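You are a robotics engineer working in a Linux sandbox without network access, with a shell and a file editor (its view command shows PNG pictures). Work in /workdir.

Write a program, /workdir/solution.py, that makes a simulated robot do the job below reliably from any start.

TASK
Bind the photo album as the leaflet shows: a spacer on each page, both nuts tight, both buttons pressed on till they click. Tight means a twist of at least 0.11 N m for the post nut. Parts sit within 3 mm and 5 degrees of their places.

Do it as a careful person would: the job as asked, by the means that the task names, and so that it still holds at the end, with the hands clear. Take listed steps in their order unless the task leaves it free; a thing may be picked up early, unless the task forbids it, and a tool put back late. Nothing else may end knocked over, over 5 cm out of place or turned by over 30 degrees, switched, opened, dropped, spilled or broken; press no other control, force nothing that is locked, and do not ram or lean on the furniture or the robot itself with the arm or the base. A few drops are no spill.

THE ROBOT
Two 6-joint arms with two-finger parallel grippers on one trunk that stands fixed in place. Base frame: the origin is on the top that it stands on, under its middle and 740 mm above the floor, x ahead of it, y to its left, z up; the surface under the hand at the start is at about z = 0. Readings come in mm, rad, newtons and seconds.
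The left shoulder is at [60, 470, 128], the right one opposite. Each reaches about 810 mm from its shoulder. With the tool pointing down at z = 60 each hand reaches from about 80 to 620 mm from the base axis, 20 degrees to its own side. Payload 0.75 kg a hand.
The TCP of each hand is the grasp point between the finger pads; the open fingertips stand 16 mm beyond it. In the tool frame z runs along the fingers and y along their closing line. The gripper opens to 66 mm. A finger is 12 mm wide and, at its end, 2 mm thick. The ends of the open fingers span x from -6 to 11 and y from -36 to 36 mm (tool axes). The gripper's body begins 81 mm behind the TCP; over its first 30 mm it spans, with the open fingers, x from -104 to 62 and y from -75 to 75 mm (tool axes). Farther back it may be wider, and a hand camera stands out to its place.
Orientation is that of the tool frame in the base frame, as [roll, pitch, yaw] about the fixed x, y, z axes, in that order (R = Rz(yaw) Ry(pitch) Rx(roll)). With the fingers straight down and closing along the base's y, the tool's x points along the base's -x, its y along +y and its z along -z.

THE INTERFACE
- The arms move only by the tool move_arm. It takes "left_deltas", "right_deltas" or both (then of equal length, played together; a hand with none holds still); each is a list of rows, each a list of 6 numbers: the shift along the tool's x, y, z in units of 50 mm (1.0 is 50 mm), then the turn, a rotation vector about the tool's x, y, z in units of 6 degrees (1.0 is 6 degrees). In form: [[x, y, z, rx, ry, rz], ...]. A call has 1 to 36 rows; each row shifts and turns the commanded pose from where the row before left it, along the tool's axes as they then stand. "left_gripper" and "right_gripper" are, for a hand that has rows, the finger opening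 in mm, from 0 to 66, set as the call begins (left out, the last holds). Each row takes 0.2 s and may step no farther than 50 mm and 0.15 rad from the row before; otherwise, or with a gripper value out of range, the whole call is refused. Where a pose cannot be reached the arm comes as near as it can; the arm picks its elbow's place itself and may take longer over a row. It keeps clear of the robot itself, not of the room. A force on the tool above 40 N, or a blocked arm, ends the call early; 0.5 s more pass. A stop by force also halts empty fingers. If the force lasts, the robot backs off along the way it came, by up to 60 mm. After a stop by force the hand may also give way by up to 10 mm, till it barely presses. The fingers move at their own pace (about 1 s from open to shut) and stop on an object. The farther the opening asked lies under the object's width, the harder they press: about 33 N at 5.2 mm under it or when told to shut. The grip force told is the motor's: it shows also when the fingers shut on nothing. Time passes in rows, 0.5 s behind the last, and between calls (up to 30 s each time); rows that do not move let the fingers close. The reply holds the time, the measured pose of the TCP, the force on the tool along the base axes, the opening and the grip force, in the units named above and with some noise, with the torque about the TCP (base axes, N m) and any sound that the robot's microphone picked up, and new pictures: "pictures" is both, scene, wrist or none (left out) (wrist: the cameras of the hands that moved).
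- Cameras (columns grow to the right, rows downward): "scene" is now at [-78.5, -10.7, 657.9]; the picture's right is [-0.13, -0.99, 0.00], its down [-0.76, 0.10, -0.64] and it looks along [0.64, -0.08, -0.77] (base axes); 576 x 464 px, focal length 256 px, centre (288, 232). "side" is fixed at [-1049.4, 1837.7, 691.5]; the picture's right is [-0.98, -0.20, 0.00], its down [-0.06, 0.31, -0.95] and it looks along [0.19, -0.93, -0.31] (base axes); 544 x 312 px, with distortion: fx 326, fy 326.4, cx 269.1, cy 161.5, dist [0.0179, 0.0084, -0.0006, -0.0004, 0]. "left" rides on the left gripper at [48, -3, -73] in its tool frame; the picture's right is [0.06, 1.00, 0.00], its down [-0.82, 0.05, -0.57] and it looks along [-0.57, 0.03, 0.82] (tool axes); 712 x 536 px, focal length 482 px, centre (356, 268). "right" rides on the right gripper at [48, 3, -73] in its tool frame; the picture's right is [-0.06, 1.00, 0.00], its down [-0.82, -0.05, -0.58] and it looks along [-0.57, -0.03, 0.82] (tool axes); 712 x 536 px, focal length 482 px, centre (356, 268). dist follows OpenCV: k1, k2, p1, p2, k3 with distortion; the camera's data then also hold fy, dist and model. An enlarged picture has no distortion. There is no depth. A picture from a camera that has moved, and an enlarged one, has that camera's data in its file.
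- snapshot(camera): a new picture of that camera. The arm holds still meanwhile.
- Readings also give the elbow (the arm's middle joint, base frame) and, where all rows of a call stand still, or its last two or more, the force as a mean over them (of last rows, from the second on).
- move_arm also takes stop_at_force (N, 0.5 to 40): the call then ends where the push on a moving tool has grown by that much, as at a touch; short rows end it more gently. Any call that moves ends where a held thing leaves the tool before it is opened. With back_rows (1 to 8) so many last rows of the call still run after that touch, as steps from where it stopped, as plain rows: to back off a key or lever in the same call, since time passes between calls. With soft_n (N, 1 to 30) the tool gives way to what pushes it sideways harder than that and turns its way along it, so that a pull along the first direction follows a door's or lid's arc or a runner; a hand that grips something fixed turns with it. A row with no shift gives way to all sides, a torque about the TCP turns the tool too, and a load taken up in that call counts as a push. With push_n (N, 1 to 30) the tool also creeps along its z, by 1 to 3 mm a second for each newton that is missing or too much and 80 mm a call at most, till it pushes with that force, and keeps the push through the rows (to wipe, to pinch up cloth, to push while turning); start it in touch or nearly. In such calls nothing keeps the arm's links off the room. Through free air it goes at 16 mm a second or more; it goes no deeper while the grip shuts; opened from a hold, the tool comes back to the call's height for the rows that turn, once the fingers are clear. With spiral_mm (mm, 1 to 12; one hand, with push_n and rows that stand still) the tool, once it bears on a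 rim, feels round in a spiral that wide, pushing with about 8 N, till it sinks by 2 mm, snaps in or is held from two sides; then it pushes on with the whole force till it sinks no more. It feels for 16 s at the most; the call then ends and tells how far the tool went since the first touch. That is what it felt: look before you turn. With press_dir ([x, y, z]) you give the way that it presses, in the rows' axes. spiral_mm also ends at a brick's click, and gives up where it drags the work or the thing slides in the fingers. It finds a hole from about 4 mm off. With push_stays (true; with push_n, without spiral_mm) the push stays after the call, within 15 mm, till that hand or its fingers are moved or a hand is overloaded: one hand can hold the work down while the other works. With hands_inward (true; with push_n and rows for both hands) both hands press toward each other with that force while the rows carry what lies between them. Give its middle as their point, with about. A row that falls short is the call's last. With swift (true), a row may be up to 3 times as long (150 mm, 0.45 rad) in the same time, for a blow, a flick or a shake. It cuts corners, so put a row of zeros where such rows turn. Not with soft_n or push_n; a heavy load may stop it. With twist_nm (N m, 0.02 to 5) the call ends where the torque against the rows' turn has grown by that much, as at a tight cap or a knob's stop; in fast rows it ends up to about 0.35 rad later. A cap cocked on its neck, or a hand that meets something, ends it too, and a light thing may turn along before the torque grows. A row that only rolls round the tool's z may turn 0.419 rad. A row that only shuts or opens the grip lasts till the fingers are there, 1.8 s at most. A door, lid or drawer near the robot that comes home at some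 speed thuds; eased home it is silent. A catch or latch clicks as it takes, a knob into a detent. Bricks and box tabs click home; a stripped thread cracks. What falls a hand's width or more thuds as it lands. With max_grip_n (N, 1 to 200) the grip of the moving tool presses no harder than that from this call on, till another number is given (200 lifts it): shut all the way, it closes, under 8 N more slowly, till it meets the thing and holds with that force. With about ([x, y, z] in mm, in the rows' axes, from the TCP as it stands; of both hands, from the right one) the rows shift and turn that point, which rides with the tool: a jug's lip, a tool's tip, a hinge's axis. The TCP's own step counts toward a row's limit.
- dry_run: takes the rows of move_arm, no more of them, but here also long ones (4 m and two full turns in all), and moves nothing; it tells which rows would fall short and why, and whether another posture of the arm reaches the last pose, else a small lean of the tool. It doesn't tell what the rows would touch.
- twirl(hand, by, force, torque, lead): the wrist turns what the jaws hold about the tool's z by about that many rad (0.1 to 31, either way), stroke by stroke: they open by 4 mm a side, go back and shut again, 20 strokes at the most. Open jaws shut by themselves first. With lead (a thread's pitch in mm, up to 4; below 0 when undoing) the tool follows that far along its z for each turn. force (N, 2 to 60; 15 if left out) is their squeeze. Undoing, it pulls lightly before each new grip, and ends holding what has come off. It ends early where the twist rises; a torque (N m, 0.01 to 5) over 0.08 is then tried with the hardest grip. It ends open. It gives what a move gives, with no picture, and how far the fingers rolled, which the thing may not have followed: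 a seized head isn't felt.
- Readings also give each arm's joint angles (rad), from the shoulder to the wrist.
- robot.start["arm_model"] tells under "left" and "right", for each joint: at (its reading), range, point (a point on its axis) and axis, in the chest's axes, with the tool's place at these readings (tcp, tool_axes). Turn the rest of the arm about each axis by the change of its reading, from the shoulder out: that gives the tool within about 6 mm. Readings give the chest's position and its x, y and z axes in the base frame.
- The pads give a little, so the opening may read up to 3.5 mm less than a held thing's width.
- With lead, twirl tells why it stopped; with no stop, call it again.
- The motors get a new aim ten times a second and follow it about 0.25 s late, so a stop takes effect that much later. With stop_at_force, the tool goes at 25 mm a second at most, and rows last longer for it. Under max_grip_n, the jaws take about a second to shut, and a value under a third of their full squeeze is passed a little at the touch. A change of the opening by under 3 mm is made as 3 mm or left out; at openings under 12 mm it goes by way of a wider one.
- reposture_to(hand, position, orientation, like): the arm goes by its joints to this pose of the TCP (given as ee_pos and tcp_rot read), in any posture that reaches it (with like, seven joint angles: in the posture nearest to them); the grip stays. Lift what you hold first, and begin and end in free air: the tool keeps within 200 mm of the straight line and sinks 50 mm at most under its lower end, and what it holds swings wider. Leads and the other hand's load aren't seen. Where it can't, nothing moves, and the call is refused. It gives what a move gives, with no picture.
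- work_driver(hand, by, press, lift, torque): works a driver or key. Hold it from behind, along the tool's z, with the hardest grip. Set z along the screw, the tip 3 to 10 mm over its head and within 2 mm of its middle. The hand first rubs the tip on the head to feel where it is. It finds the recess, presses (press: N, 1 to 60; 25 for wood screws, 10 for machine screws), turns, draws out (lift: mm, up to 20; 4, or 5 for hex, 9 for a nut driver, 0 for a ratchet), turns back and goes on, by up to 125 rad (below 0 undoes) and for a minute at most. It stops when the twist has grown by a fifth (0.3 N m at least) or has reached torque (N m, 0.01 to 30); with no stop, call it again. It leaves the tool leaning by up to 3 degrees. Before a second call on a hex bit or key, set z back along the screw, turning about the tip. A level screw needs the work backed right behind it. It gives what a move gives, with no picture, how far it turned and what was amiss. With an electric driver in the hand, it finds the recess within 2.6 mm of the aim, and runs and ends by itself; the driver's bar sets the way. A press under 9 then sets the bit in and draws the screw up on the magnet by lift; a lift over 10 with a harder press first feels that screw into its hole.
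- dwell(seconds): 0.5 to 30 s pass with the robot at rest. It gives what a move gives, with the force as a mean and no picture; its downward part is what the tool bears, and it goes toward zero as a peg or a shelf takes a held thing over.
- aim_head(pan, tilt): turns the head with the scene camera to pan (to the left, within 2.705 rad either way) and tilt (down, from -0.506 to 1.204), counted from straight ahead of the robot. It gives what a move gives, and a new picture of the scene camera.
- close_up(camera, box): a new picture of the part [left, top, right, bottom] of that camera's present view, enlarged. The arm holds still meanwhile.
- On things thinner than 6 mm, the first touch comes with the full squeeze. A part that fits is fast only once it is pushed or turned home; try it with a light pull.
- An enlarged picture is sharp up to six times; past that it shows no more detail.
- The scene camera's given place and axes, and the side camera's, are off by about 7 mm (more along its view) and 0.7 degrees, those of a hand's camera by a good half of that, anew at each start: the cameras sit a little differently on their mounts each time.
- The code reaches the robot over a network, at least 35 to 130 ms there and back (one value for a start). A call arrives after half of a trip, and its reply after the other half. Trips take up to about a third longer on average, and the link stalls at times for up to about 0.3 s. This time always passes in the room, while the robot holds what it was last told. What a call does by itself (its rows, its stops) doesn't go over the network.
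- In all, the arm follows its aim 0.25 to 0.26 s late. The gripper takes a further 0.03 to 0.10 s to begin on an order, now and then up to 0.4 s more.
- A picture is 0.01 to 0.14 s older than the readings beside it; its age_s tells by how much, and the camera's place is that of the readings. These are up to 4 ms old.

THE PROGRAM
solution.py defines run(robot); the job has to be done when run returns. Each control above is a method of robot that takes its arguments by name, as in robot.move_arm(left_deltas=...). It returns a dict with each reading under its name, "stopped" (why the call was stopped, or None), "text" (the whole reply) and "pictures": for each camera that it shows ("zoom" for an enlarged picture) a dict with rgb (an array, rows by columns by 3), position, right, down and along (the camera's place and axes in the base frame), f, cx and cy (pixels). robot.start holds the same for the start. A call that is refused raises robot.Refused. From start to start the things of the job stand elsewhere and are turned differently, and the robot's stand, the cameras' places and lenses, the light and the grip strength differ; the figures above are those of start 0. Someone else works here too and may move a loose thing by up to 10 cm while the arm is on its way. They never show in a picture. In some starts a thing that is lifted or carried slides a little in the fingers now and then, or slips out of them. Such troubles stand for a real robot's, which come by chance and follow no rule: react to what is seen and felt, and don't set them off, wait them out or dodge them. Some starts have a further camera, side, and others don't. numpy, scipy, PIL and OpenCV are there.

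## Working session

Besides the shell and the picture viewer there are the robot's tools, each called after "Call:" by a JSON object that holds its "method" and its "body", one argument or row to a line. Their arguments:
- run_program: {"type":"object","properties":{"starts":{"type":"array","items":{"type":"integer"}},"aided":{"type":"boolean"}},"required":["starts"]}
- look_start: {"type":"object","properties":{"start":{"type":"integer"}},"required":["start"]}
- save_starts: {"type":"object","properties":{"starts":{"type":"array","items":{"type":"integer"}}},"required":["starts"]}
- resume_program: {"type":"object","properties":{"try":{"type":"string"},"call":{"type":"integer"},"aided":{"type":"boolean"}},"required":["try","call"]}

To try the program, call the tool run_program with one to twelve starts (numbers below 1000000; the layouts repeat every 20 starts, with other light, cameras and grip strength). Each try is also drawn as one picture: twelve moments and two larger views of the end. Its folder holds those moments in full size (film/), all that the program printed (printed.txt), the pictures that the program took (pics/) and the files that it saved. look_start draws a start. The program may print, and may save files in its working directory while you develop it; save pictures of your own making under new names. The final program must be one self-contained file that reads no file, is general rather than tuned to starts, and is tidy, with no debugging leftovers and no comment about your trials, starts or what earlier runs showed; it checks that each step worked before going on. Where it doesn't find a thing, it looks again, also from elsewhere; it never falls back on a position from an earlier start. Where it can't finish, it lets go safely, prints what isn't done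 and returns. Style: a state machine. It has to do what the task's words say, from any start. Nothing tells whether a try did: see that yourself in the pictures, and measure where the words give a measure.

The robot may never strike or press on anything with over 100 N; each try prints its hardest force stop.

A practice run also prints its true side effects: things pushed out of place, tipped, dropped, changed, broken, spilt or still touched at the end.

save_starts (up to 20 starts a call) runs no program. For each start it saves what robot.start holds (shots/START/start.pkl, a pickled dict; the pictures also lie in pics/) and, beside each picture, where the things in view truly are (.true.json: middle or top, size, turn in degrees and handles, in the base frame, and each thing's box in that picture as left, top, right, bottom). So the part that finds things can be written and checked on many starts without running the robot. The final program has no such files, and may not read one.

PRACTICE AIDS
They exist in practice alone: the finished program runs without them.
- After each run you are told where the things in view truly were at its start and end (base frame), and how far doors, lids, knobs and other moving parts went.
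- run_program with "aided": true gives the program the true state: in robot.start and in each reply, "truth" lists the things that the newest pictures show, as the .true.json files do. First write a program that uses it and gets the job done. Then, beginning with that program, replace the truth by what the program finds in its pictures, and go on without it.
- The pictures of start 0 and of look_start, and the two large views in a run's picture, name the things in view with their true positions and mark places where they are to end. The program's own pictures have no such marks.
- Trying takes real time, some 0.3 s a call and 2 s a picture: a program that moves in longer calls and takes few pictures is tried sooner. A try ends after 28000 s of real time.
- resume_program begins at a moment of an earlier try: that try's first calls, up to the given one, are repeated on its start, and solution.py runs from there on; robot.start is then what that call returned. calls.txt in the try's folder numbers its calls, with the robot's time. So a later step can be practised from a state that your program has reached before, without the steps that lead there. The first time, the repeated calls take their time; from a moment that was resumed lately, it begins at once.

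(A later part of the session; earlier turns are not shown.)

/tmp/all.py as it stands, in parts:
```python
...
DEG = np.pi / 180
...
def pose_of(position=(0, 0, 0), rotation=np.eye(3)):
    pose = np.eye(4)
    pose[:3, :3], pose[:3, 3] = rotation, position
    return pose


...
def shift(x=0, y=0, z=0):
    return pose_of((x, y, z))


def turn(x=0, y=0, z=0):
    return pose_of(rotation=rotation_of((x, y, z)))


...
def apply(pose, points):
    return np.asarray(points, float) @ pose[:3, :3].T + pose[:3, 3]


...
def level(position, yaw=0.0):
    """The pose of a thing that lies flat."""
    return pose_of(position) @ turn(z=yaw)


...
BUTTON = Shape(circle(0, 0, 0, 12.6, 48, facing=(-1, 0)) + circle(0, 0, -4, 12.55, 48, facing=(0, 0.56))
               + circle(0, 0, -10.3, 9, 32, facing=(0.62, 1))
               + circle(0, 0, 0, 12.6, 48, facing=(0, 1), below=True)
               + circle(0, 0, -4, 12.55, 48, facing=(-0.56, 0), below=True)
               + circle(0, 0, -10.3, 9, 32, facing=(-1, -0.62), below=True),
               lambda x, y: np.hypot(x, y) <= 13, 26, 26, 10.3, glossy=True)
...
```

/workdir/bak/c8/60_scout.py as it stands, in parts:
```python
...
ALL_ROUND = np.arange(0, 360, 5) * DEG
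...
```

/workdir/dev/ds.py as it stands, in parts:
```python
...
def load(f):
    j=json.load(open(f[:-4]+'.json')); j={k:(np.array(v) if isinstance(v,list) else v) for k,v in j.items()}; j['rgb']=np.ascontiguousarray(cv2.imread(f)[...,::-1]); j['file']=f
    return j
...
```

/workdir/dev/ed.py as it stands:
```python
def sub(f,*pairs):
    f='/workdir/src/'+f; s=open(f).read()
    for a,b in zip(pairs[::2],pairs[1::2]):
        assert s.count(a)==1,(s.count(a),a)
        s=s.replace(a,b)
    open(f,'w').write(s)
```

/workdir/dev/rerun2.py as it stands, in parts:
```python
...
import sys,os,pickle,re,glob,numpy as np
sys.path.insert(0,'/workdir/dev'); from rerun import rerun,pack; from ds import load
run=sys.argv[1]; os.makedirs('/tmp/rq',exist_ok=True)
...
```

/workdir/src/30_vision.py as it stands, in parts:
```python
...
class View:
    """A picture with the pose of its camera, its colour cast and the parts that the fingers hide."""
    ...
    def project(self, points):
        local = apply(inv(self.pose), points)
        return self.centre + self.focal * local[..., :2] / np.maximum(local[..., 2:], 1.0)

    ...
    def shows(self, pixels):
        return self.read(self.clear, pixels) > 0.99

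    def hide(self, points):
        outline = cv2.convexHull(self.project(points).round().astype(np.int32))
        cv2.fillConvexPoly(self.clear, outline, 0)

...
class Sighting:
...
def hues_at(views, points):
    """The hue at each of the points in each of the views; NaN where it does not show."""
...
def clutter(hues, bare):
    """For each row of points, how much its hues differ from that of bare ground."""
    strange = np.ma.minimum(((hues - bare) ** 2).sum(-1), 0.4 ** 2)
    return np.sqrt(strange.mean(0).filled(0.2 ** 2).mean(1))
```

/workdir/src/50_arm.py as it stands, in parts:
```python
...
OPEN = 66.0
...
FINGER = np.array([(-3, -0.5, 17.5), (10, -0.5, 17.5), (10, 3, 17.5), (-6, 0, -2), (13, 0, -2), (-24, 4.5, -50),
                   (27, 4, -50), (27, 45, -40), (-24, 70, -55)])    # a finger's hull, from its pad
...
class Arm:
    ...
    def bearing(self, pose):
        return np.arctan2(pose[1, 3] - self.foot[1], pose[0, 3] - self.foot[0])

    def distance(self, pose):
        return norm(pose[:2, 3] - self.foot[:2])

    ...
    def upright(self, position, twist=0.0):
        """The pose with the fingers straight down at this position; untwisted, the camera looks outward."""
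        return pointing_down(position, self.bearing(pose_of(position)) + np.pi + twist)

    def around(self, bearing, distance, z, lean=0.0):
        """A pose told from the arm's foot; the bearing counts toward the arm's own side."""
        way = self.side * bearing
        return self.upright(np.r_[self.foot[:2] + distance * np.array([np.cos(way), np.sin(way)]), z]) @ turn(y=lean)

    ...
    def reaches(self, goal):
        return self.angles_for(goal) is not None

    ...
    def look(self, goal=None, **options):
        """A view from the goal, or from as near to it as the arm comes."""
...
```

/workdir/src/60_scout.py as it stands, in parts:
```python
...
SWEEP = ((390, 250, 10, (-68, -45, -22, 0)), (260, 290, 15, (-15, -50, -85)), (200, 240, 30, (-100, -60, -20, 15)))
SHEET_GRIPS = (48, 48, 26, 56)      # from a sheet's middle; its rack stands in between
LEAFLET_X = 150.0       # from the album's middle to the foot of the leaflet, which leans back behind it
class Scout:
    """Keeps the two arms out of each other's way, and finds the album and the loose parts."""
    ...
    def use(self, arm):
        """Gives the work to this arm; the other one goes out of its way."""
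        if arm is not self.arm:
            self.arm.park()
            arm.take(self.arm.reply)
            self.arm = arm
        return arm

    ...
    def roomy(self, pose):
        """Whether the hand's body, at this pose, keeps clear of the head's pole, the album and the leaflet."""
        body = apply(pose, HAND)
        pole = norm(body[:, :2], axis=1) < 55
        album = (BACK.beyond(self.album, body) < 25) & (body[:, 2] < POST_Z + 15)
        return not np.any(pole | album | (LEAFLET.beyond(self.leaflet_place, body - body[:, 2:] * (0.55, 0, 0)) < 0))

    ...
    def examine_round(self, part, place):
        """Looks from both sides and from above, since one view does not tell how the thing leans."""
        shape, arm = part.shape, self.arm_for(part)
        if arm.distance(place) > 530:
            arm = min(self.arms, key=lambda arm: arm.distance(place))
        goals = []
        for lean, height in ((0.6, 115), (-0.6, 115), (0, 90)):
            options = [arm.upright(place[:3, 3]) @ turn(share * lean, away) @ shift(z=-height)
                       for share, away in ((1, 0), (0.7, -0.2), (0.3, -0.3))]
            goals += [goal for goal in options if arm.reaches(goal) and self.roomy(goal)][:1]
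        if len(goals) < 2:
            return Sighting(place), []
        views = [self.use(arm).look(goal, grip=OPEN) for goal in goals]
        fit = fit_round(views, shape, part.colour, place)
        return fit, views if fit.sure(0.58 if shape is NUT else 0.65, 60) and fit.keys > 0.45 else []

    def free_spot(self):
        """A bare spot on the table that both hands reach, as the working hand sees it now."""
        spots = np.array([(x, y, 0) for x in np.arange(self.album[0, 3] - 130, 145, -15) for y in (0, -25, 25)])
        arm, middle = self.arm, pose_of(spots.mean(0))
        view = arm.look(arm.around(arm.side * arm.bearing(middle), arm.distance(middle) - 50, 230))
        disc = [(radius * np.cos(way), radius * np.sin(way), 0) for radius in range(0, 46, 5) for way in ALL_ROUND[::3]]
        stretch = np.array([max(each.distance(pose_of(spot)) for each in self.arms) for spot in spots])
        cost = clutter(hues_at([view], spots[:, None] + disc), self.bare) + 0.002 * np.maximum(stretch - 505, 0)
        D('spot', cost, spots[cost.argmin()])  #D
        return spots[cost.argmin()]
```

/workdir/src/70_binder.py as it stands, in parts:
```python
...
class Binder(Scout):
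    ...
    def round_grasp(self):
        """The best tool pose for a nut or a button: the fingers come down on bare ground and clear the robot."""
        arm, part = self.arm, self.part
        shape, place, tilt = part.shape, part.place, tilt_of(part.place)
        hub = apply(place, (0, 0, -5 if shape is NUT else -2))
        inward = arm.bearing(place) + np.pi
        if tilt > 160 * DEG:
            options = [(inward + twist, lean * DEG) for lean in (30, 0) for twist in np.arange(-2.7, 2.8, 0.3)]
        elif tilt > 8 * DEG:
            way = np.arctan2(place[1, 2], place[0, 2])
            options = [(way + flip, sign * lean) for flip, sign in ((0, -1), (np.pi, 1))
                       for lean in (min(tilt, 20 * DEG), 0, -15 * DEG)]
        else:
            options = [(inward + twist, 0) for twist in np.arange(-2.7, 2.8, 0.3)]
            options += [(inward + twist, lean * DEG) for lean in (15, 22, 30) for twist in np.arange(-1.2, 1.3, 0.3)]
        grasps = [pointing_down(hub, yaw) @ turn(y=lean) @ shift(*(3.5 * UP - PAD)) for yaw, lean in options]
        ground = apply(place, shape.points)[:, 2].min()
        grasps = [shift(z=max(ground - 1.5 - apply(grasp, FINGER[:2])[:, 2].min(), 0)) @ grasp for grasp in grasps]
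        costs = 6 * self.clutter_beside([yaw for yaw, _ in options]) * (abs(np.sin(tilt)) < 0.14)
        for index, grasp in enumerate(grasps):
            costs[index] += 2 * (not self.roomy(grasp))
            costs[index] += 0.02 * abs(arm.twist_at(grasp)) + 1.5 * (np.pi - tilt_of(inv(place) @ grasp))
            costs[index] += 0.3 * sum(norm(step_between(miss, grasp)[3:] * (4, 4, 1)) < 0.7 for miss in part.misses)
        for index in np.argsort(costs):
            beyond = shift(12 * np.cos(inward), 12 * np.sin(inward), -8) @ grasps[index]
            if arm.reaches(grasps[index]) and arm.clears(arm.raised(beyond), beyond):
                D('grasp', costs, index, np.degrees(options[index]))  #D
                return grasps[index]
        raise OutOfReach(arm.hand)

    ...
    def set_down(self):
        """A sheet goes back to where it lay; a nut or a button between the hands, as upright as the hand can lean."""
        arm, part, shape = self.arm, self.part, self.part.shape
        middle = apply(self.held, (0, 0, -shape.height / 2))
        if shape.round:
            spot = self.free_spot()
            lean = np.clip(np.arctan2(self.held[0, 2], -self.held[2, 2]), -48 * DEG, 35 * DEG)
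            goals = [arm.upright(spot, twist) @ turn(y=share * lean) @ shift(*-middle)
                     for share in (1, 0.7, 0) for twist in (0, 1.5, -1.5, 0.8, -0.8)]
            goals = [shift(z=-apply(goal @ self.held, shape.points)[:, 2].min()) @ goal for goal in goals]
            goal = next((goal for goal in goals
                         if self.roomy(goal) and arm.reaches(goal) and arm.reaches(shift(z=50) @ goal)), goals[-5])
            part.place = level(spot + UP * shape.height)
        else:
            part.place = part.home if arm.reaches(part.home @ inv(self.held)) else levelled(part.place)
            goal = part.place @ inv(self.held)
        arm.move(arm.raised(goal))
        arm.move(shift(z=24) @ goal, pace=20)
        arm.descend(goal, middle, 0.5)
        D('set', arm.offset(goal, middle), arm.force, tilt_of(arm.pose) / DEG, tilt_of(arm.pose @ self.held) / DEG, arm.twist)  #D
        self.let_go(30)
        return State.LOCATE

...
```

```bash
cd /workdir; for s in 0 2 4 7 9 12 15 18; do echo "--- $s"; grep -E "TRUE|DROP|UPRIGHT|SETBACK|\] set |last look|FINISH" runs/031_start$s/dbg.txt | cut -c1-150; done
```

```text
--- 0
[48] TRUE the yellow button PICK mine 0 0 [174.0, -208.0, 6.0]
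[51] last look 0.98 47 [-0.06 -0.19 -0.58  1.    0.16 -0.  ]
[59] UPRIGHT the yellow button setbacks 0
[61] DROP the yellow button 73.32 [176.67 -60.68 174.36]
[144] TRUE the yellow button FINISH mine 0 0 [114.0, -45.0, 6.0]
[195] TRUE the left nut PICK mine 0 0 [292.0, 370.0, 14.0]
[198] last look 1.0 62 [ 0.7  -0.08 -1.55 -0.28 -1.1   0.  ]
[207] UPRIGHT the left nut setbacks 0
--- 2
[48] TRUE the yellow button PICK mine 0 0 [132.0, -256.0, 6.0]
[51] last look 0.94 45 [-0.08 -0.01  1.44  0.1   1.24  0.  ]
[59] UPRIGHT the yellow button setbacks 0
[61] DROP the yellow button 97.24 [169.28 -58.21 149.35]
[72] TRUE the yellow button PICK mine 0 0 [136.0, -38.0, 6.0]
[75] last look 0.98 47 [-0.34  0.28  0.2   0.96  1.34  0.  ]
[83] UPRIGHT the yellow button setbacks 0
[85] DROP the yellow button 95.96 [169.92 -58.61 150.63]
[170] TRUE the yellow button FINISH mine 0 180 [90.0, -21.0, 6.0]
[221] TRUE the left nut PICK mine 0 0 [298.0, 344.0, 14.0]
[224] last look 1.0 59 [ 0.55 -0.43 -2.1  -0.47 -0.45  0.  ]
[232] UPRIGHT the left nut setbacks 0
[234] DROP the left nut 96.66 [170.5   59.94 148.57]
[246] TRUE the left nut PICK mine 0 0 [210.0, 73.0, 7.0]
[249] last look 1.0 59 [ 0.16 -0.19 -1.   -1.31  0.11 -0.  ]
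[257] UPRIGHT the left nut setbacks 0
[259] DROP the left nut 98.42 [170.62  59.5  153.46]
[271] TRUE the left nut PICK mine 178 180 [262.0, 58.0, 7.0]
[275] last look 0.92 48 [-0.25  0.6   1.61  0.23  0.57 -0.  ]
[294] set [-0.17 -0.71  1.62] [ 1.6 -1.   5.1] 131.46 98.98 -2.17
[298] TRUE the left nut PICK mine 79 90 [157.0, 7.0, 10.0]
[301] last look 0.31 20 [-4.44 -1.27 -0.06 -0.26 -1.26 -0.04]
[301] SETBACK it is no longer there
[306] TRUE the left nut PICK mine 80 90 [157.0, 7.0, 10.0]
[309] last look 0.42 28 [-4.21 -1.42  0.25  0.7  -3.87  0.  ]
[326] set [-0.36 -0.52  2.8 ] [-1.  -8.5  8.4] 144.91 45.38 -0.63
[330] TRUE the left nut PICK mine 0 0 [149.0, -1.0, 7.0]
[333] last look 0.95 56 [ 0.4  -0.02 -0.28 -1.05  0.66 -0.01]
[342] UPRIGHT the left nut setbacks 3
[344] DROP the left nut 96.41 [170.26  59.74 151.35]
[356] TRUE the left nut PICK mine 178 180 [270.0, 94.0, 7.0]
[360] last look 1.0 52 [-0.23  0.63  1.06  0.02 -0.1   0.  ]
[379] set [-0.15 -0.67  0.91] [-0.1  3.9  5.3] 131.46 102.13 -2.16
[383] TRUE the left nut PICK mine 92 90 [157.0, 7.0, 10.0]
[386] last look 0.78 52 [ 1.62 -0.42  0.46 -0.32  1.62  0.  ]
[402] set [-0.22  0.33  0.31] [-0.1 -2.8  1.8] 144.92 57.23 -0.63
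[407] TRUE the left nut PICK mine 0 0 [149.0, -2.0, 7.0]
[410] last look 1.0 59 [ 0.35 -0.19 -0.31 -1.59 -0.37 -0.  ]
[419] UPRIGHT the left nut setbacks 2
[427] == FINISH  clock 1014.3
--- 4
[62] TRUE the yellow button PICK mine 0 0 [153.0, -308.0, 6.0]
[65] last look 0.96 46 [-0.22  0.03 -0.68  0.65 -0.6  -0.  ]
[73] UPRIGHT the yellow button setbacks 0
[75] DROP the yellow button 76.47 [175.24 -60.5  173.79]
[157] TRUE the yellow button FINISH mine 0 180 [65.0, -11.0, 6.0]
[208] TRUE the left nut PICK mine 0 0 [299.0, 363.0, 14.0]
[211] last look 1.0 61 [ 0.92 -0.43 -2.07 -0.62 -0.97 -0.  ]
[219] UPRIGHT the left nut setbacks 0
[221] DROP the left nut 99.34 [170.94  59.69 150.05]
[233] TRUE the left nut PICK mine 179 180 [252.0, 88.0, 7.0]
[237] last look 1.0 52 [-0.3   0.34  1.59  0.05  0.24  0.  ]
[255] set [-0.07 -0.59  0.98] [-0.9  1.7  6. ] 131.32 100.42 -2.18
[259] TRUE the left nut PICK mine 81 90 [156.0, 3.0, 10.0]
[262] last look 0.51 34 [-5.89 -1.86 -0.2   1.12 -3.96  0.03]
[280] set [-0.36 -1.64  2.14] [0.  1.1 8.9] 144.24 45.6 1.0
[284] TRUE the left nut PICK mine 0 0 [165.0, -1.0, 7.0]
[287] last look 0.98 59 [ 0.1  -0.61 -0.59 -1.37 -0.47  0.01]
[296] UPRIGHT the left nut setbacks 2
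--- 7
[48] TRUE the yellow button PICK mine 0 0 [179.0, -365.0, 6.0]
[51] last look 0.98 47 [-0.06 -0.01  0.91  1.01  0.97 -0.  ]
[59] UPRIGHT the yellow button setbacks 0
[61] DROP the yellow button 101.02 [170.08 -58.31 149.  ]
[143] TRUE the yellow button FINISH mine 0 180 [82.0, -26.0, 6.0]
[194] TRUE the left nut PICK mine 0 0 [295.0, 344.0, 14.0]
[197] last look 0.0 0 [0. 0. 0. 0. 0. 0.]
[197] SETBACK it is no longer there
[208] TRUE the left nut PICK mine 0 0 [246.0, 331.0, 14.0]
[211] last look 0.8 48 [-0.31  0.41  1.55 -1.   -0.1  -0.  ]
[219] UPRIGHT the left nut setbacks 1
[221] DROP the left nut 68.93 [175.37  62.32 174.32]
[233] TRUE the left nut PICK mine 0 0 [160.0, 230.0, 7.0]
[236] last look 0.93 55 [ 0.1   0.22  0.69 -1.68 -0.26 -0.  ]
[244] UPRIGHT the left nut setbacks 0
[246] DROP the left nut 74.35 [174.9   61.57 149.02]
[257] TRUE the left nut PICK mine 91 90 [161.0, 52.0, 10.0]
[260] last look 0.33 22 [ 0.76  0.66  0.36 -0.84 -0.89 -0.01]
[260] SETBACK it is no longer there
[271] TRUE the left nut PICK mine 90 90 [161.0, 52.0, 10.0]
[274] last look 0.82 54 [-0.01  0.42 -0.21 -0.66 -0.2  -0.  ]
[290] set [-0.51  0.5   0.02] [-0.3  2.   3.5] 144.22 34.62 1.02
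[294] TRUE the left nut PICK mine 0 0 [162.0, 2.0, 7.0]
[297] last look 0.98 58 [-0.05 -0.25 -0.44 -1.14 -0.02 -0.  ]
[305] UPRIGHT the left nut setbacks 2
[307] DROP the left nut 79.3 [176.65  62.9  149.21]
[406] TRUE the left nut FINISH mine 0 180 [107.0, 47.0, 7.0]
[406] == FINISH the left nut clock 1113.9
--- 9
[48] TRUE the yellow button PICK mine 0 0 [201.0, -196.0, 6.0]
[51] last look 0.98 47 [ 0.21  0.02  1.25  0.73 -0.28 -0.  ]
[59] UPRIGHT the yellow button setbacks 0
[61] DROP the yellow button 92.85 [170.12 -59.88 148.56]
[72] TRUE the yellow button PICK mine 0 0 [130.0, -42.0, 6.0]
[75] last look 0.96 46 [-0.11  0.01  0.19  0.53  0.6   0.  ]
[83] UPRIGHT the yellow button setbacks 0
[85] DROP the yellow button 98.31 [171.1  -58.53 152.33]
[91] TRUE the yellow button PICK mine 0 0 [139.0, -42.0, 6.0]
[94] last look 0.96 46 [-0.19  0.22  0.25  0.63 -0.21 -0.01]
[103] UPRIGHT the yellow button setbacks 0
[105] DROP the yellow button 93.14 [170.5  -58.98 150.83]
[116] TRUE the yellow button PICK mine 0 0 [131.0, -40.0, 6.0]
[119] last look 0.96 46 [ 0.1   0.2   0.34  0.35 -0.32 -0.  ]
[128] UPRIGHT the yellow button setbacks 0
[140] TRUE the left nut PICK mine 0 0 [298.0, 350.0, 14.0]
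[143] last look 0.9 54 [ 0.16  0.07 -0.93 -0.04 -0.31  0.01]
[151] UPRIGHT the left nut setbacks 0
[153] DROP the left nut 93.02 [170.99  60.44 150.01]
[165] TRUE the left nut PICK mine 0 0 [210.0, 80.0, 7.0]
[168] last look 0.93 55 [ 0.21 -0.27 -1.12 -0.8  -0.09 -0.  ]
[176] UPRIGHT the left nut setbacks 0
[178] SETBACK stopped in row 15 (left hand): the held thing left the tool; the commanded pose is now the measured one
[188] TRUE the left nut PICK mine 0 0 [210.0, 76.0, 7.0]
[191] last look 0.95 56 [ 0.27 -0.28 -0.8  -1.39 -0.21  0.  ]
[200] UPRIGHT the left nut setbacks 1
[202] DROP the left nut 91.65 [171.73  59.6  150.38]
[214] TRUE the left nut PICK mine 0 0 [230.0, 87.0, 7.0]
[217] last look 0.97 57 [ 0.26 -0.13 -0.76 -1.57 -0.26 -0.  ]
[225] UPRIGHT the left nut setbacks 0
[231] == FINISH  clock 499.1
--- 12
[48] TRUE the yellow button PICK mine 0 0 [120.0, -223.0, 6.0]
[51] last look 0.96 46 [0.13 0.39 1.01 0.28 1.41 0.  ]
[60] UPRIGHT the yellow button setbacks 0
[62] DROP the yellow button 75.75 [176.04 -59.69 174.92]
[68] TRUE the yellow button PICK mine 0 0 [156.0, -64.0, 6.0]
[71] last look 1.0 48 [-0.18 -0.24  0.07  0.24  0.63 -0.  ]
[79] UPRIGHT the yellow button setbacks 0
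[81] DROP the yellow button 79.33 [175.5  -60.74 149.57]
[87] TRUE the yellow button PICK mine 0 0 [168.0, -71.0, 6.0]
[90] last look 0.96 46 [ 0.12  0.07  0.19 -0.08  1.26  0.  ]
[98] UPRIGHT the yellow button setbacks 0
[100] DROP the yellow button 80.45 [175.29 -61.42 149.39]
[106] TRUE the yellow button PICK mine 0 0 [155.0, -66.0, 6.0]
[109] last look 0.98 47 [-0.02  0.31  0.46 -0.02  0.73  0.  ]
[117] UPRIGHT the yellow button setbacks 0
[128] TRUE the left nut PICK mine 0 0 [296.0, 358.0, 14.0]
[131] last look 1.0 59 [-0.02  0.22  0.12 -0.4  -1.43 -0.  ]
[139] UPRIGHT the left nut setbacks 0
[141] DROP the left nut 90.4 [170.24  61.4  148.36]
[152] TRUE the left nut PICK mine 90 90 [164.0, 42.0, 10.0]
[155] last look 0.85 55 [ 0.52  0.53  0.   -0.41  0.27  0.  ]
[173] set [-0.38 -0.68  1.01] [-1.6  2.3  6.7] 144.23 33.31 0.99
[177] TRUE the left nut PICK mine 0 0 [162.0, -12.0, 7.0]
[180] last look 0.93 54 [ 0.43 -0.29  0.06 -1.61 -0.38 -0.01]
[188] UPRIGHT the left nut setbacks 1
[190] DROP the left nut 90.95 [173.05  61.09 149.17]
[210] TRUE the left nut PICK mine 0 0 [224.0, 336.0, 14.0]
[213] last look 0.9 52 [ 0.26  0.13 -0.31  0.65 -0.96  0.  ]
[221] UPRIGHT the left nut setbacks 0
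--- 15
[49] TRUE the yellow button PICK mine 0 0 [238.0, -480.0, 13.0]
[62] last look 0.94 45 [-0.22 -0.13  1.03  0.71  0.61 -0.  ]
[70] UPRIGHT the yellow button setbacks 0
[72] DROP the yellow button 92.61 [171.21 -59.65 148.55]
[83] TRUE the yellow button PICK mine 0 0 [133.0, -41.0, 6.0]
[86] last look 0.0 0 [0. 0. 0. 0. 0. 0.]
[86] SETBACK it is no longer there
[167] TRUE the yellow button FINISH mine 0 0 [80.0, -25.0, 6.0]
[218] TRUE the left nut PICK mine 0 0 [300.0, 373.0, 14.0]
[221] last look 1.0 60 [ 0.55 -0.61 -2.04 -0.45 -0.94  0.  ]
[229] UPRIGHT the left nut setbacks 0
--- 18
[48] TRUE the yellow button PICK mine 0 0 [165.0, -231.0, 6.0]
[51] last look 0.94 45 [-0.23 -0.01  0.6   0.83 -0.09  0.  ]
[59] UPRIGHT the yellow button setbacks 0
[61] DROP the yellow button 73.23 [175.32 -59.94 201.67]
[72] TRUE the yellow button PICK mine 0 0 [104.0, -38.0, 6.0]
[75] last look 0.96 46 [-0.25 -0.25  0.01  1.46  0.31  0.  ]
[84] UPRIGHT the yellow button setbacks 0
[86] DROP the yellow button 75.42 [176.08 -60.95 175.44]
[168] TRUE the yellow button FINISH mine 0 180 [69.0, -23.0, 6.0]
[219] TRUE the left nut PICK mine 0 0 [292.0, 370.0, 14.0]
[222] last look 1.0 59 [ 0.12 -0.12 -0.96  0.28 -1.04  0.01]
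[230] UPRIGHT the left nut setbacks 0
[232] DROP the left nut 98.95 [174.    59.03 148.41]
[244] TRUE the left nut PICK mine 90 90 [206.0, 77.0, 10.0]
[247] last look 0.79 52 [-0.48  0.11  0.14 -0.29 -0.27 -0.  ]
[264] set [ 0.02 -1.81  0.44] [ 2.6 -2.8  8.4] 143.59 32.9 0.99
[268] TRUE the left nut PICK mine 0 0 [134.0, 2.0, 7.0]
[271] last look 0.98 57 [ 0.05 -0.34 -1.25 -1.35 -0.5  -0.02]
[281] UPRIGHT the left nut setbacks 1
```

```bash
cd /workdir; grep -H "no longer" runs/02[3-7]_start*/printed.txt | cut -c1-120; grep -h "\] spot" runs/02[57]_start*/dbg.txt | sed 's/.*\] \[/[/' | sort | uniq -c; python3 - <<'E'
import json,glob,pickle,numpy as np
# distance from the pole of all round parts at start
R=[]
for s in range(20):
    seen={}
    for f in glob.glob('/workdir/shots/%d/pics/*.true.json'%s):
        T=json.load(open(f)); T=T if isinstance(T,list) else T.get('things',T)
        for t in T:
            if 'nut' in t['name'] or 'button' in t['name']:
                c=t.get('centre') or t.get('middle'); seen[tuple(c)]=t['name']
    print(s,sorted((round(float(np.hypot(*c[:2]))),c[:2]) for c in seen)[:2])
E
```

```text
runs/024_start1/printed.txt:the left nut, pick: it is no longer there
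runs/024_start3/printed.txt:the right nut, pick: it is no longer there
runs/025_start24/printed.txt:the red button, pick: it is no longer there
runs/025_start27/printed.txt:the right nut, pick: it is no longer there
runs/025_start38/printed.txt:the left nut, pick: it is no longer there
runs/027_start41/printed.txt:the yellow button, pick: it is no longer there
runs/027_start41/printed.txt:the yellow button, pick: it is no longer there
runs/027_start41/printed.txt:the yellow button, pick: it is no longer there
runs/027_start41/printed.txt:the yellow button, pick: it is no longer there
runs/027_start41/printed.txt:the yellow button, pick: it is no longer there
runs/027_start51/printed.txt:the yellow button, pick: it is no longer there
runs/027_start53/printed.txt:the left nut, pick: it is no longer there
runs/027_start59/printed.txt:the left nut, pick: it is no longer there
      2 [130.49   0.     0.  ]
      1 [130.99   0.     0.  ]
      1 [131.31   0.     0.  ]
      1 [131.42   0.     0.  ]
      1 [132.01   0.     0.  ]
      1 [132.21   0.     0.  ]
      1 [133.21   0.     0.  ]
      1 [133.68   0.     0.  ]
      1 [133.78 -25.     0.  ]
      1 [133.79   0.     0.  ]
      1 [134.09 -25.     0.  ]
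      1 [134.9   0.    0. ]
      1 [135.16 -25.     0.  ]
      1 [136.33   0.     0.  ]
      1 [136.73 -25.     0.  ]
      1 [137.14   0.     0.  ]
      1 [137.24 -25.     0.  ]
      1 [137.63   0.     0.  ]
      1 [138.11 -25.     0.  ]
      1 [139.12   0.     0.  ]
      1 [142.73  25.     0.  ]
      1 [143.2 -25.    0. ]
      1 [143.35 -25.     0.  ]
      1 [144.27   0.     0.  ]
      1 [145.37   0.     0.  ]
      1 [146.03   0.     0.  ]
      1 [146.32   0.     0.  ]
      2 [148.36   0.     0.  ]
      1 [148.67 -25.     0.  ]
      1 [148.86 -25.     0.  ]
      1 [149.07   0.     0.  ]
      1 [149.12 -25.     0.  ]
      1 [149.73   0.     0.  ]
      1 [150.78   0.     0.  ]
      1 [152.85  25.     0.  ]
      1 [153.38 -25.     0.  ]
      1 [155.14   0.     0.  ]
      1 [157. -25.   0.]
      1 [157.16 -25.     0.  ]
      1 [157.52  25.     0.  ]
      1 [158.97 -25.     0.  ]
      1 [160.65  25.     0.  ]
      1 [160.76 -25.     0.  ]
      1 [165.18  25.     0.  ]
      1 [165.52 -25.     0.  ]
      1 [167.37   0.     0.  ]
      1 [168.58 -25.     0.  ]
      1 [173.05  25.     0.  ]
      1 [175.26 -25.     0.  ]
0 [(220, (163.0, 148.0)), (271, (174.0, -208.0))]
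1 [(191, (60.0, -181.0)), (229, (34.0, 226.0))]
2 [(288, (132.0, -256.0)), (402, (211.0, 342.0))]
3 [(317, (78.0, 307.0)), (351, (107.0, -334.0))]
4 [(344, (153.0, -308.0)), (465, (238.0, 400.0))]
5 [(381, (171.0, 341.0)), (492, (296.0, 393.0))]
6 [(204, (108.0, -173.0)), (399, (158.0, 366.0))]
7 [(280, (160.0, 230.0)), (407, (179.0, -365.0))]
8 [(173, (52.0, -165.0)), (353, (216.0, 279.0))]
9 [(281, (201.0, -196.0)), (331, (123.0, 307.0))]
10 [(292, (55.0, -287.0)), (488, (295.0, 389.0))]
11 [(195, (120.0, 154.0)), (291, (115.0, -267.0))]
12 [(253, (120.0, -223.0)), (404, (224.0, 336.0))]
13 [(279, (115.0, -254.0)), (350, (216.0, 276.0))]
14 [(231, (166.0, 161.0)), (402, (168.0, -365.0))]
15 [(238, (117.0, 207.0)), (479, (300.0, 373.0))]
16 [(340, (98.0, 326.0)), (471, (292.0, 370.0))]
17 [(299, (118.0, -275.0)), (328, (112.0, 308.0))]
18 [(270, (173.0, 207.0)), (284, (165.0, -231.0))]
19 [(247, (141.0, 203.0)), (429, (180.0, -389.0))]
```

```bash
cd /workdir; for r in 023_start15 024_start1 024_start3 025_start24 025_start27 025_start38 027_start51 027_start53 027_start59; do echo "-- $r"; grep -E "examine the \w+ (nut|button)|no longer" runs/$r/dbg.txt | cut -c1-135 | grep -B1 -A2 "no longer"; done
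```

```text
-- 023_start15
-- 024_start1
[354] examine the left nut [250. 462.  15.] -> 0.94 176 1.0 yellow [250.4  460.64  21.92] 0.34 -0.02
[357] SETBACK it is no longer there
[362] examine the left nut [250.4  460.64  21.92] -> 0.0 0 0.0 None [0. 0. 0.] 0.0 0.0
[368] examine the left nut [293.4  380.64  15.  ] -> 0.98 182 1.0 yellow [291.18 381.87  22.03] 0.52 -0.01
-- 024_start3
[450] examine the right nut [ 82. 298.  15.] -> 0.79 146 0.83 yellow [ 81.2  297.45  14.39] 1.07 0.27
[455] SETBACK it is no longer there
[460] examine the right nut [ 81.2  297.45  14.39] -> 0.0 0 0.0 None [0. 0. 0.] 0.0 0.0
[466] examine the right nut [ 43.   252.45  15.  ] -> 0.84 154 0.85 yellow [ 42.2  252.53  15.13] 1.44 0.06
-- 025_start24
[611] examine the red button [130.49   0.    10.3 ] -> 0.81 113 1.0 red [131.21  -2.02  11.19] 0.99 -162.51
[614] SETBACK it is no longer there
[621] examine the red button [131.21  -2.02  11.19] -> 0.0 0 0.0 None [0. 0. 0.] 0.0 0.0
[629] examine the red button [113.21 -82.02  12.3 ] -> 0.91 126 1.0 red [111.99 -81.95   9.19] 0.51 -168.29
-- 025_start27
[516] examine the right nut [148.36   0.    13.  ] -> 0.97 176 1.0 yellow [146.97   0.81  13.18] 1.07 0.0
[519] SETBACK it is no longer there
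[526] examine the right nut [146.97   0.81  13.18] -> 0.0 0 0.0 None [0. 0. 0.] 0.0 0.0
[533] examine the right nut [224.97  54.81  15.  ] -> 0.99 182 1.0 yellow [225.88  53.55  13.24] 0.51 0.0
-- 025_start38
[338] examine the left nut [290. 375.  15.] -> 0.88 161 0.94 yellow [288.87 373.92  21.66] 2.77 -0.17
[341] SETBACK it is no longer there
[346] examine the left nut [288.87 373.92  21.66] -> 0.0 0 0.0 None [0. 0. 0.] 0.0 0.0
[352] examine the left nut [249.87 330.92  15.  ] -> 0.91 165 0.98 yellow [248.58 330.87  21.34] 0.66 0.02
-- 027_start51
[747] examine the yellow button [ 124.  -272.    12.3] -> 0.9 121 1.0 yellow [ 123.55 -271.66   10.16] 1.48 -146.0
[750] SETBACK it is no longer there
[755] examine the yellow button [ 123.55 -271.66   10.16] -> 0.0 0 0.0 None [0. 0. 0.] 0.0 0.0
[761] examine the yellow button [  54.55 -316.66   12.3 ] -> 0.9 122 1.0 yellow [  53.84 -316.6    10.16] 0.45 -146.87
-- 027_start53
[423] examine the left nut [293. 364.  15.] -> 0.95 173 0.96 yellow [293.07 363.36  20.87] 1.01 0.0
[426] SETBACK it is no longer there
[431] examine the left nut [293.07 363.36  20.87] -> 0.0 0 0.0 None [0. 0. 0.] 0.0 0.0
[437] examine the left nut [278.07 292.36  15.  ] -> 0.98 178 1.0 yellow [277.23 292.98  20.68] 1.75 0.01
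-- 027_start59
[349] examine the left nut [287. 349.  15.] -> 0.95 173 0.96 yellow [286.91 349.66  19.65] 2.44 0.01
[352] SETBACK it is no longer there
[357] examine the left nut [286.91 349.66  19.65] -> 0.0 0 0.0 None [0. 0. 0.] 0.0 0.0
[363] examine the left nut [248.91 393.66  15.  ] -> 0.82 152 0.81 yellow [250.03 393.03  19.68] 1.37 0.02
```

```bash
cd /workdir; grep -h "\] spot" runs/027_start*/dbg.txt runs/031*/dbg.txt | cut -c1-200 | awk 'NR%3==0'; grep -A3 -B3 "\] spot" runs/027_start53/dbg.txt | cut -c1-150 | head -20; ls runs/027_start53/pics | sed -n '150,165p'
```

```text
[604] spot [0.21 0.11 0.36 0.2  0.09 0.35 0.17 0.07 0.31 0.12 0.05 0.19] [134.09 -25.     0.  ]
[668] spot [0.15 0.1  0.29 0.17 0.1  0.35 0.18 0.09 0.36 0.16 0.07 0.33 0.12 0.04 0.21 0.06 0.05 0.14] [165.52 -25.     0.  ]
[480] spot [0.18 0.34 0.12 0.16 0.3  0.1  0.12 0.19 0.06 0.07 0.13 0.06] [142.73  25.     0.  ]
[901] spot [0.21 0.15 0.39 0.22 0.14 0.39 0.2  0.11 0.36 0.14 0.08 0.25 0.09 0.06 0.16 0.04 0.07 0.1 ] [149.07   0.     0.  ]
[793] spot [0.13 0.1  0.26 0.15 0.09 0.3  0.17 0.09 0.35 0.16 0.08 0.34 0.14 0.05 0.29 0.09 0.05 0.18 0.03 0.06 0.11] [132.21   0.     0.  ]
[484] spot [0.18 0.32 0.13 0.2  0.37 0.13 0.2  0.35 0.11 0.16 0.29 0.08 0.11 0.19 0.05 0.06 0.12 0.06] [157.52  25.     0.  ]
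[635] spot [0.18 0.12 0.36 0.19 0.11 0.37 0.17 0.08 0.34 0.14 0.05 0.23 0.08 0.03 0.15 0.04 0.05 0.1 ] [153.38 -25.     0.  ]
[501] spot [0.16 0.34 0.11 0.18 0.36 0.11 0.17 0.32 0.08 0.12 0.21 0.05 0.07 0.13 0.04 0.03 0.09 0.05] [137.14   0.     0.  ]
[165] spot [0.17 0.34 0.12 0.17 0.35 0.11 0.17 0.34 0.09 0.16 0.31 0.08 0.12 0.22 0.06 0.09 0.17 0.05 0.05 0.12 0.06] [147.67   0.     0.  ]
[318] spot [0.12 0.28 0.1  0.14 0.33 0.08 0.13 0.32 0.07 0.12 0.26 0.07 0.1  0.21 0.07 0.06 0.15 0.07 0.03 0.1  0.07] [159.07   0.     0.  ]
[246] spot [0.15 0.3  0.11 0.15 0.33 0.09 0.15 0.32 0.08 0.13 0.25 0.05 0.1  0.18 0.03 0.05 0.13 0.03 0.03 0.09 0.04] [157.48   0.     0.  ]
[556]     rise from [209.17 278.12  20.19] 40.19 [-0.9  0.5  4.2] [-6.01 -4.33 -6.28  1.14 -0.99 -0.49]
[557]     rise [208.85 279.38  43.22] [-0.1  1.1 -3.7]
[558] == SET_DOWN the right nut clock 907.5
[559] spot [0.14 0.27 0.11 0.16 0.33 0.1  0.15 0.32 0.08 0.13 0.24 0.06 0.09 0.17 0.06 0.05 0.11 0.06] [137.63   0.     0.  ]
[562]     sink [-0.17 -0.75 17.12] [ 0.4 -1.6  3.5]
[563]     sink [-0.22  0.13 10.12] [-0.4 -0.8  2.3]
[564]     sink [-0.29 -0.39  6.72] [ 1.2 -1.3  2.2]
--
[703]     rise from [ 381.74 -478.16   21.37] 41.37 [-2.  -2.   1.3] [-3.34  0.69 -7.01 -0.29 -1.04  0.04]
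[704]     rise [ 379.57 -478.03   41.06] [-0.8 -0.3 -3.1]
[705] == SET_DOWN the red button clock 1148.8
[706] spot [0.22 0.15 0.37 0.28 0.16 0.39 0.28 0.14 0.38 0.2  0.11 0.34 0.14 0.07 0.23 0.09 0.06 0.15] [138.11 -25.     0.  ]
[709]     sink [ 0.39  0.26 18.13] [0.1 0.5 1.7]
[710]     sink [ 0.11  0.46 10.97] [0.1 0.7 2.8]
[711]     sink [0.16 0.05 7.18] [-0.1  1.8  2.6]
225_left.png
232_left.json
232_left.png
240_left.json
240_left.png
241_left.json
241_left.png
243_left.json
243_left.png
244_left.json
244_left.png
245_left.json
245_left.png
246_left.json
246_left.png
247_left.json
```

View /workdir/runs/031_start15/film.png

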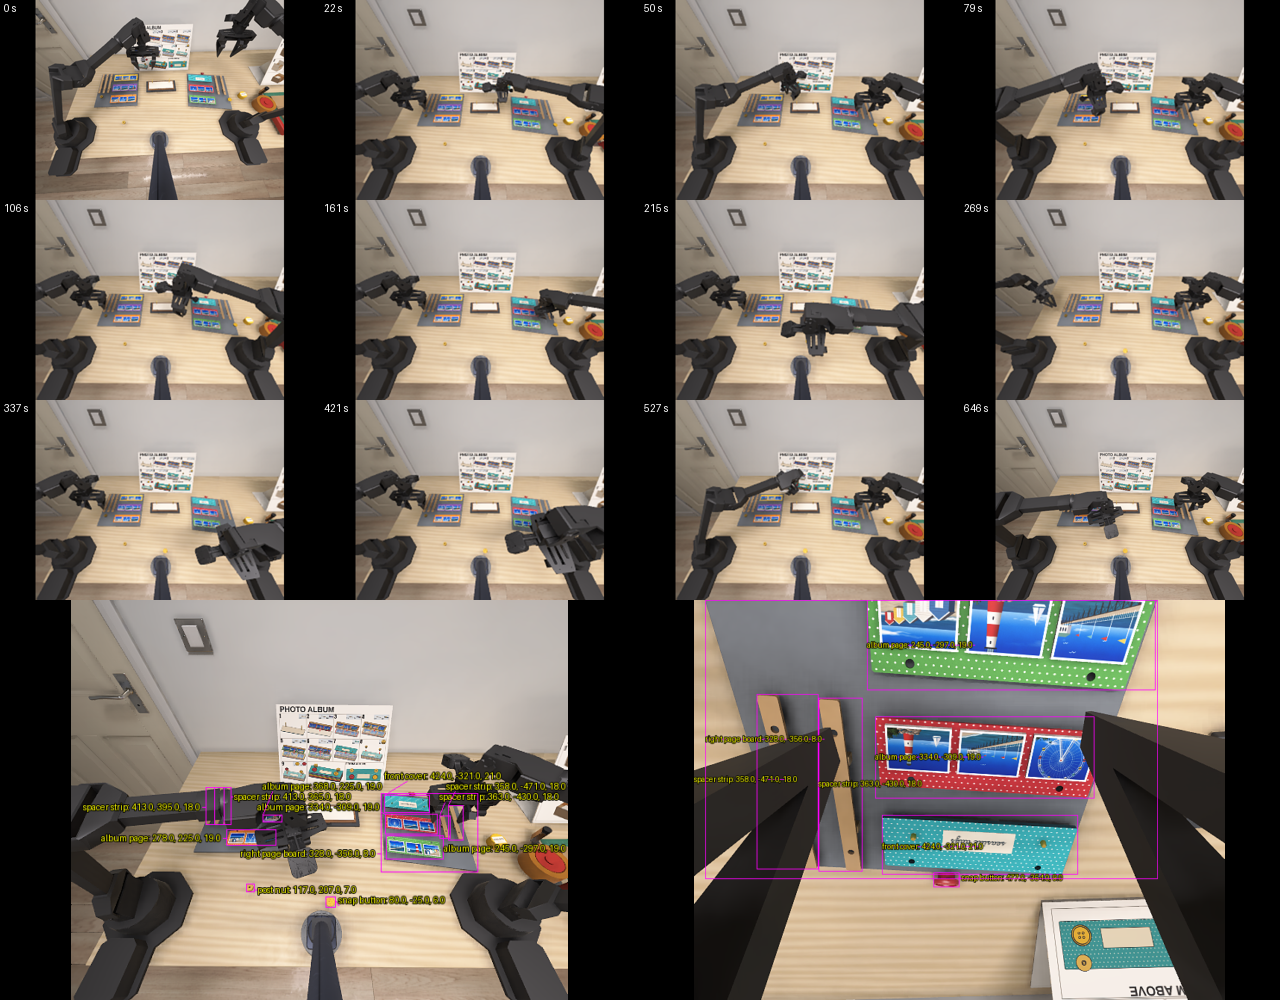

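```bash
cd /workdir; python3 - <<'E'
import pickle,glob,cv2,numpy as np
ims=[]
for run,calls in (('027_start53',(559,706)),('027_start59',None),('027_start48',None)):
    d='runs/'+run; C=pickle.load(open(d+'/calls.pkl','rb'))
    calls=calls or [int(l[1:l.index(']')]) for l in open(d+'/dbg.txt') if '] spot' in l][:1]
    fs={h:sorted(glob.glob(d+'/pics/*_%s.png'%h),key=lambda f:int(f.split('/')[-1].split('_')[0]))[1:] for h in('left','right','scene')}
    for i,(n,k,r) in enumerate(C):
        h='scene' if n=='aim_head' else k['camera'] if n=='snapshot' else [x[:-7] for x in k if x.endswith('_deltas')][0] if 'pictures' in k else None
        if h:
            f=fs[h].pop(0)
            if i+1 in calls: ims.append(cv2.resize(cv2.imread(f),None,fx=.7,fy=.7))
cv2.imwrite('v/a.png',np.vstack([np.hstack(ims[:2]),np.hstack(ims[2:4])]))
E
```

```text
(no output)
```

View /workdir/v/a.png

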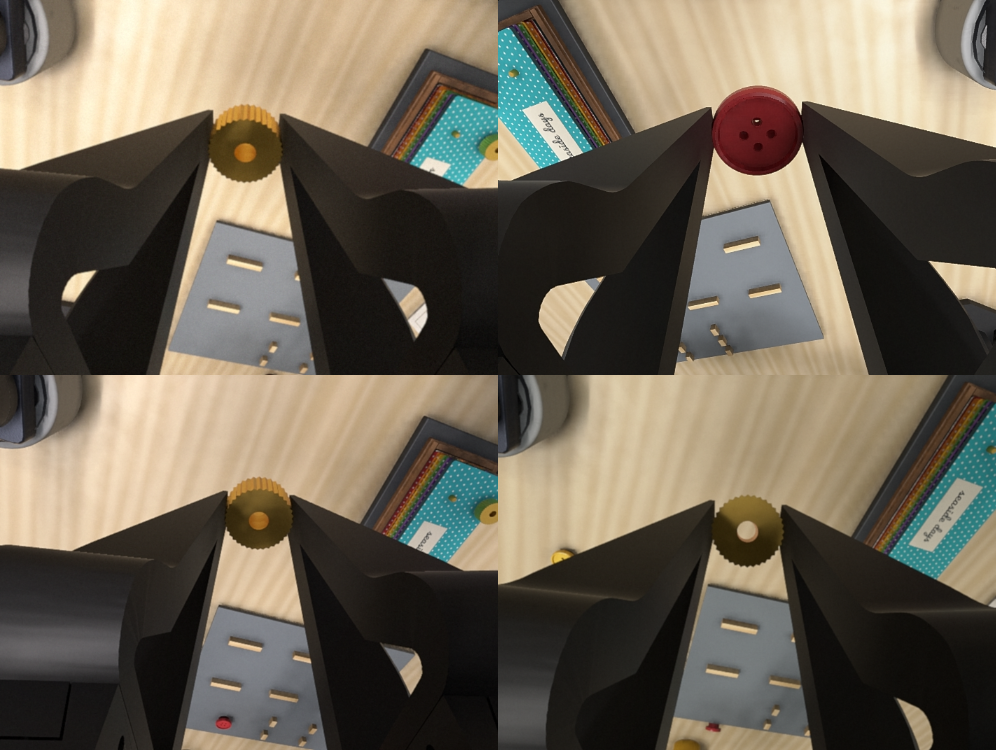

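```bash
cd /workdir; grep "examine the yellow" runs/031_start0/dbg.txt | head -5 | cut -c1-150; cat > /tmp/p.py <<'E'
import sys; sys.path.insert(0,'/workdir/dev')
from ed import sub
sub('60_scout.py', """        goals = []
        for lean, height in ((0.6, 115), (-0.6, 115), (0, 90)):
            options = [arm.upright(place[:3, 3]) @ turn(share * lean, away) @ shift(z=-height)
                       for share, away in ((1, 0), (0.7, -0.2), (0.3, -0.3))]
            goals += [goal for goal in options if arm.reaches(goal) and self.roomy(goal)][:1]
        if len(goals) < 2:
            return Sighting(place), []
        views = [self.use(arm).look(goal, grip=OPEN) for goal in goals]
""", """        goals = []
        for height, leans in ROUND_VIEWS:
            options = [arm.upright(place[:3, 3]) @ turn(*lean) @ shift(z=-height) for lean in leans]
            goals += [goal for goal in options if arm.reaches(goal) and self.roomy(goal)][:1]
        if len(goals) < 2:
            return Sighting(place), []
        views = [self.use(arm).look(goal, grip=OPEN) for goal in goals[:3]]
""", """SHEET_GRIPS = """, """# Views of a nut or a button: the distance, and the tool's turns about x and y, of which the first with room is taken.
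ROUND_VIEWS = ((115, ((0.6, 0), (0.42, -0.2), (0.18, -0.3))), (115, ((-0.6, 0), (-0.42, -0.2), (-0.18, -0.3))),
               (90, ((0, 0), (0, -0.2), (0, -0.3))), (115, ((0.45, 0.45), (-0.45, 0.45))),
               (115, ((0.45, -0.4), (-0.45, -0.4))))
SHEET_GRIPS = """,
"""        view = arm.look(arm.around(arm.side * arm.bearing(middle), arm.distance(middle) - 50, 230))
""", """        view = arm.look(arm.around(arm.side * arm.bearing(middle), arm.distance(middle) - 120, 230))
        view.hide(apply(arm.pose @ held, shape.points * (1.2, 1.2, 1)))
""", "def free_spot(self):", "def free_spot(self, shape, held):",
"""A bare spot on the table that both hands reach, as the working hand sees it now.""", """A bare spot that both hands reach, well away from the head's pole, as the hand sees it past its load.""",
"""        stretch = np.array([max(each.distance(pose_of(spot)) for each in self.arms) for spot in spots])
        cost = clutter(hues_at([view], spots[:, None] + disc), self.bare) + 0.002 * np.maximum(stretch - 505, 0)
""", """        stretch = np.array([max(each.distance(pose_of(spot)) for each in self.arms) for spot in spots])
        cost = clutter(hues_at([view], spots[:, None] + disc), self.bare)
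        cost += 0.002 * np.maximum(stretch - 497, 0) - 0.0005 * spots[:, 0]
""")
sub('70_binder.py', "self.free_spot()", "self.free_spot(shape, self.held)",
"""            options = [(inward + twist, 0) for twist in np.arange(-2.7, 2.8, 0.3)]
            options += [(inward + twist, lean * DEG) for lean in (15, 22, 30) for twist in np.arange(-1.2, 1.3, 0.3)]
""", """            options = [(inward + twist, lean * DEG) for lean in (0, 15, 22, 30) for twist in np.arange(-2.7, 2.8, 0.3)]
""")
E
python3 /tmp/p.py; cat > dev/e5.py <<'E'
from lib import *
class R: start=pickle.load(open('/workdir/shots/0/start.pkl','rb'))
sc=Scout(R); sc.album=level((375,-30,22),-np.pi/2)
for arm in sc.arms:
  for p in ((245,0),(215,0),(150,0),(130,-20),(114,-45),(107,47),(90,-21),(80,-25),(80,25),(65,-11),(60,-181),(52,-165),(34,226),(78,307),(477,-354),(107,-334)):
    place=level((*p,10))
    if arm.distance(place)>530: continue
    out=[]
    for height, leans in ROUND_VIEWS:
        out+=[l for l in leans for g in [arm.upright(place[:3, 3]) @ turn(*l) @ shift(z=-height)] if arm.reaches(g) and sc.roomy(g)][:1]
    print(arm.hand,p,out[:3])
# visibility of the spots
for ax in (375,325):
  sc.album=level((ax,-30,22),-np.pi/2)
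  for back in (50,90,120,150):
    arm=sc.arms[0]
    spots = np.array([(x, y, 0) for x in np.arange(sc.album[0, 3] - 130, 145, -15) for y in (0, -25, 25)]); middle=pose_of(spots.mean(0))
    g=arm.around(arm.side * arm.bearing(middle), arm.distance(middle) - back, 230)
    v=View(R.start['pictures']['left'],g@arm.calibration.mount)
    for side in (1,-1): v.hide(apply(g,(FINGER+(0,10,0))*(1,side,1)))
    v.hide(apply(g@shift(2,0,6)@turn(x=np.pi),BUTTON.points*(1.2,1.2,1)))
    disc = [(radius * np.cos(way), radius * np.sin(way), 0) for radius in range(0, 46, 5) for way in ALL_ROUND[::3]]
    print(ax,back,v.shows(v.project(spots[:,None]+disc)).mean(1).round(2))
E
cd dev; python3 e5.py
```

```text
[48] examine the yellow button [ 174.5 -207.5   12.3] -> 1.0 126 1.0 None [ 176.26 -209.67   11.4 ] 0.73 -139.89
[68] examine the yellow button [170.56 -59.56  18.3 ] -> 0.0 0 0.0 None [0. 0. 0.] 0.0 0.0
[71] examine the yellow button [116.56 -47.56  12.3 ] -> 0.0 0 0.0 None [116.56 -47.56  12.3 ] 0.0 0.0
[71] examine the yellow button [107.56 -55.06  61.3 ] -> 0.0 0 0.0 None [107.56 -55.06  61.3 ] 0.0 0.0
[75] examine the yellow button [297.5 368.5  12.3] -> 0.38 51 1.0 kraft [296.25 368.97  15.19] 47.28 -8.66
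left (245, 0) [(0.6, 0), (-0.42, -0.2), (0, 0)]
left (215, 0) [(0.6, 0), (-0.18, -0.3), (0, 0)]
left (150, 0) [(0.6, 0), (0, 0), (0.45, -0.4)]
left (130, -20) [(0.6, 0), (0.45, -0.4)]
left (114, -45) [(0.6, 0), (0.45, -0.4)]
left (107, 47) [(0.6, 0), (0.45, 0.45), (0.45, -0.4)]
left (90, -21) [(0.6, 0), (0.45, -0.4)]
left (80, -25) [(0.6, 0), (0.45, -0.4)]
left (80, 25) [(0.6, 0), (0.45, -0.4)]
left (65, -11) [(0.6, 0), (0.45, -0.4)]
left (34, 226) [(0.6, 0), (-0.6, 0), (0, 0)]
left (78, 307) [(0.6, 0), (-0.6, 0), (0, 0)]
right (245, 0) [(0.42, -0.2), (-0.6, 0), (0, 0)]
right (215, 0) [(0.18, -0.3), (-0.6, 0), (0, 0)]
right (150, 0) [(-0.6, 0), (0, 0), (-0.45, -0.4)]
right (130, -20) [(-0.6, 0), (0, 0), (-0.45, -0.4)]
right (114, -45) [(-0.6, 0), (-0.45, 0.45), (-0.45, -0.4)]
right (107, 47) [(-0.6, 0), (-0.45, -0.4)]
right (90, -21) [(-0.6, 0), (-0.45, -0.4)]
right (80, -25) [(-0.6, 0), (-0.45, -0.4)]
right (80, 25) [(-0.6, 0), (-0.45, -0.4)]
right (65, -11) [(-0.6, 0), (-0.45, -0.4)]
right (60, -181) [(0.6, 0), (-0.6, 0), (0, 0)]
right (52, -165) [(0.6, 0), (-0.6, 0), (0, 0)]
right (477, -354) [(0.6, 0), (-0.6, 0), (0, 0)]
right (107, -334) [(0.6, 0), (-0.6, 0), (0, 0)]
375 50 [0.72 0.2  0.95 0.72 0.22 0.95 0.76 0.25 0.96 0.81 0.34 0.96 0.88 0.59 0.96 0.94 0.73 0.94 0.98 0.82 0.9 ]
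375 90 [0.08 0.   0.38 0.07 0.   0.36 0.1  0.   0.38 0.13 0.   0.45 0.19 0.03 0.66 0.33 0.09 0.79 0.55 0.13 0.86]
375 120 [0.   0.1  0.05 0.   0.08 0.05 0.   0.05 0.05 0.   0.03 0.09 0.01 0.01 0.13 0.04 0.01 0.21 0.09 0.   0.31]
375 150 [0.13 0.6  0.02 0.12 0.45 0.   0.1  0.35 0.   0.07 0.28 0.   0.04 0.19 0.   0.01 0.1  0.01 0.   0.04 0.03]
325 50 [0.76 0.23 0.96 0.8  0.3  0.96 0.85 0.39 0.96 0.9  0.65 0.96]
325 90 [0.1  0.   0.37 0.12 0.   0.41 0.16 0.02 0.51 0.24 0.05 0.72]
325 120 [0.   0.05 0.06 0.   0.04 0.08 0.   0.02 0.1  0.02 0.02 0.16]
325 150 [0.1  0.38 0.   0.08 0.32 0.   0.05 0.24 0.   0.02 0.15 0.  ]
```

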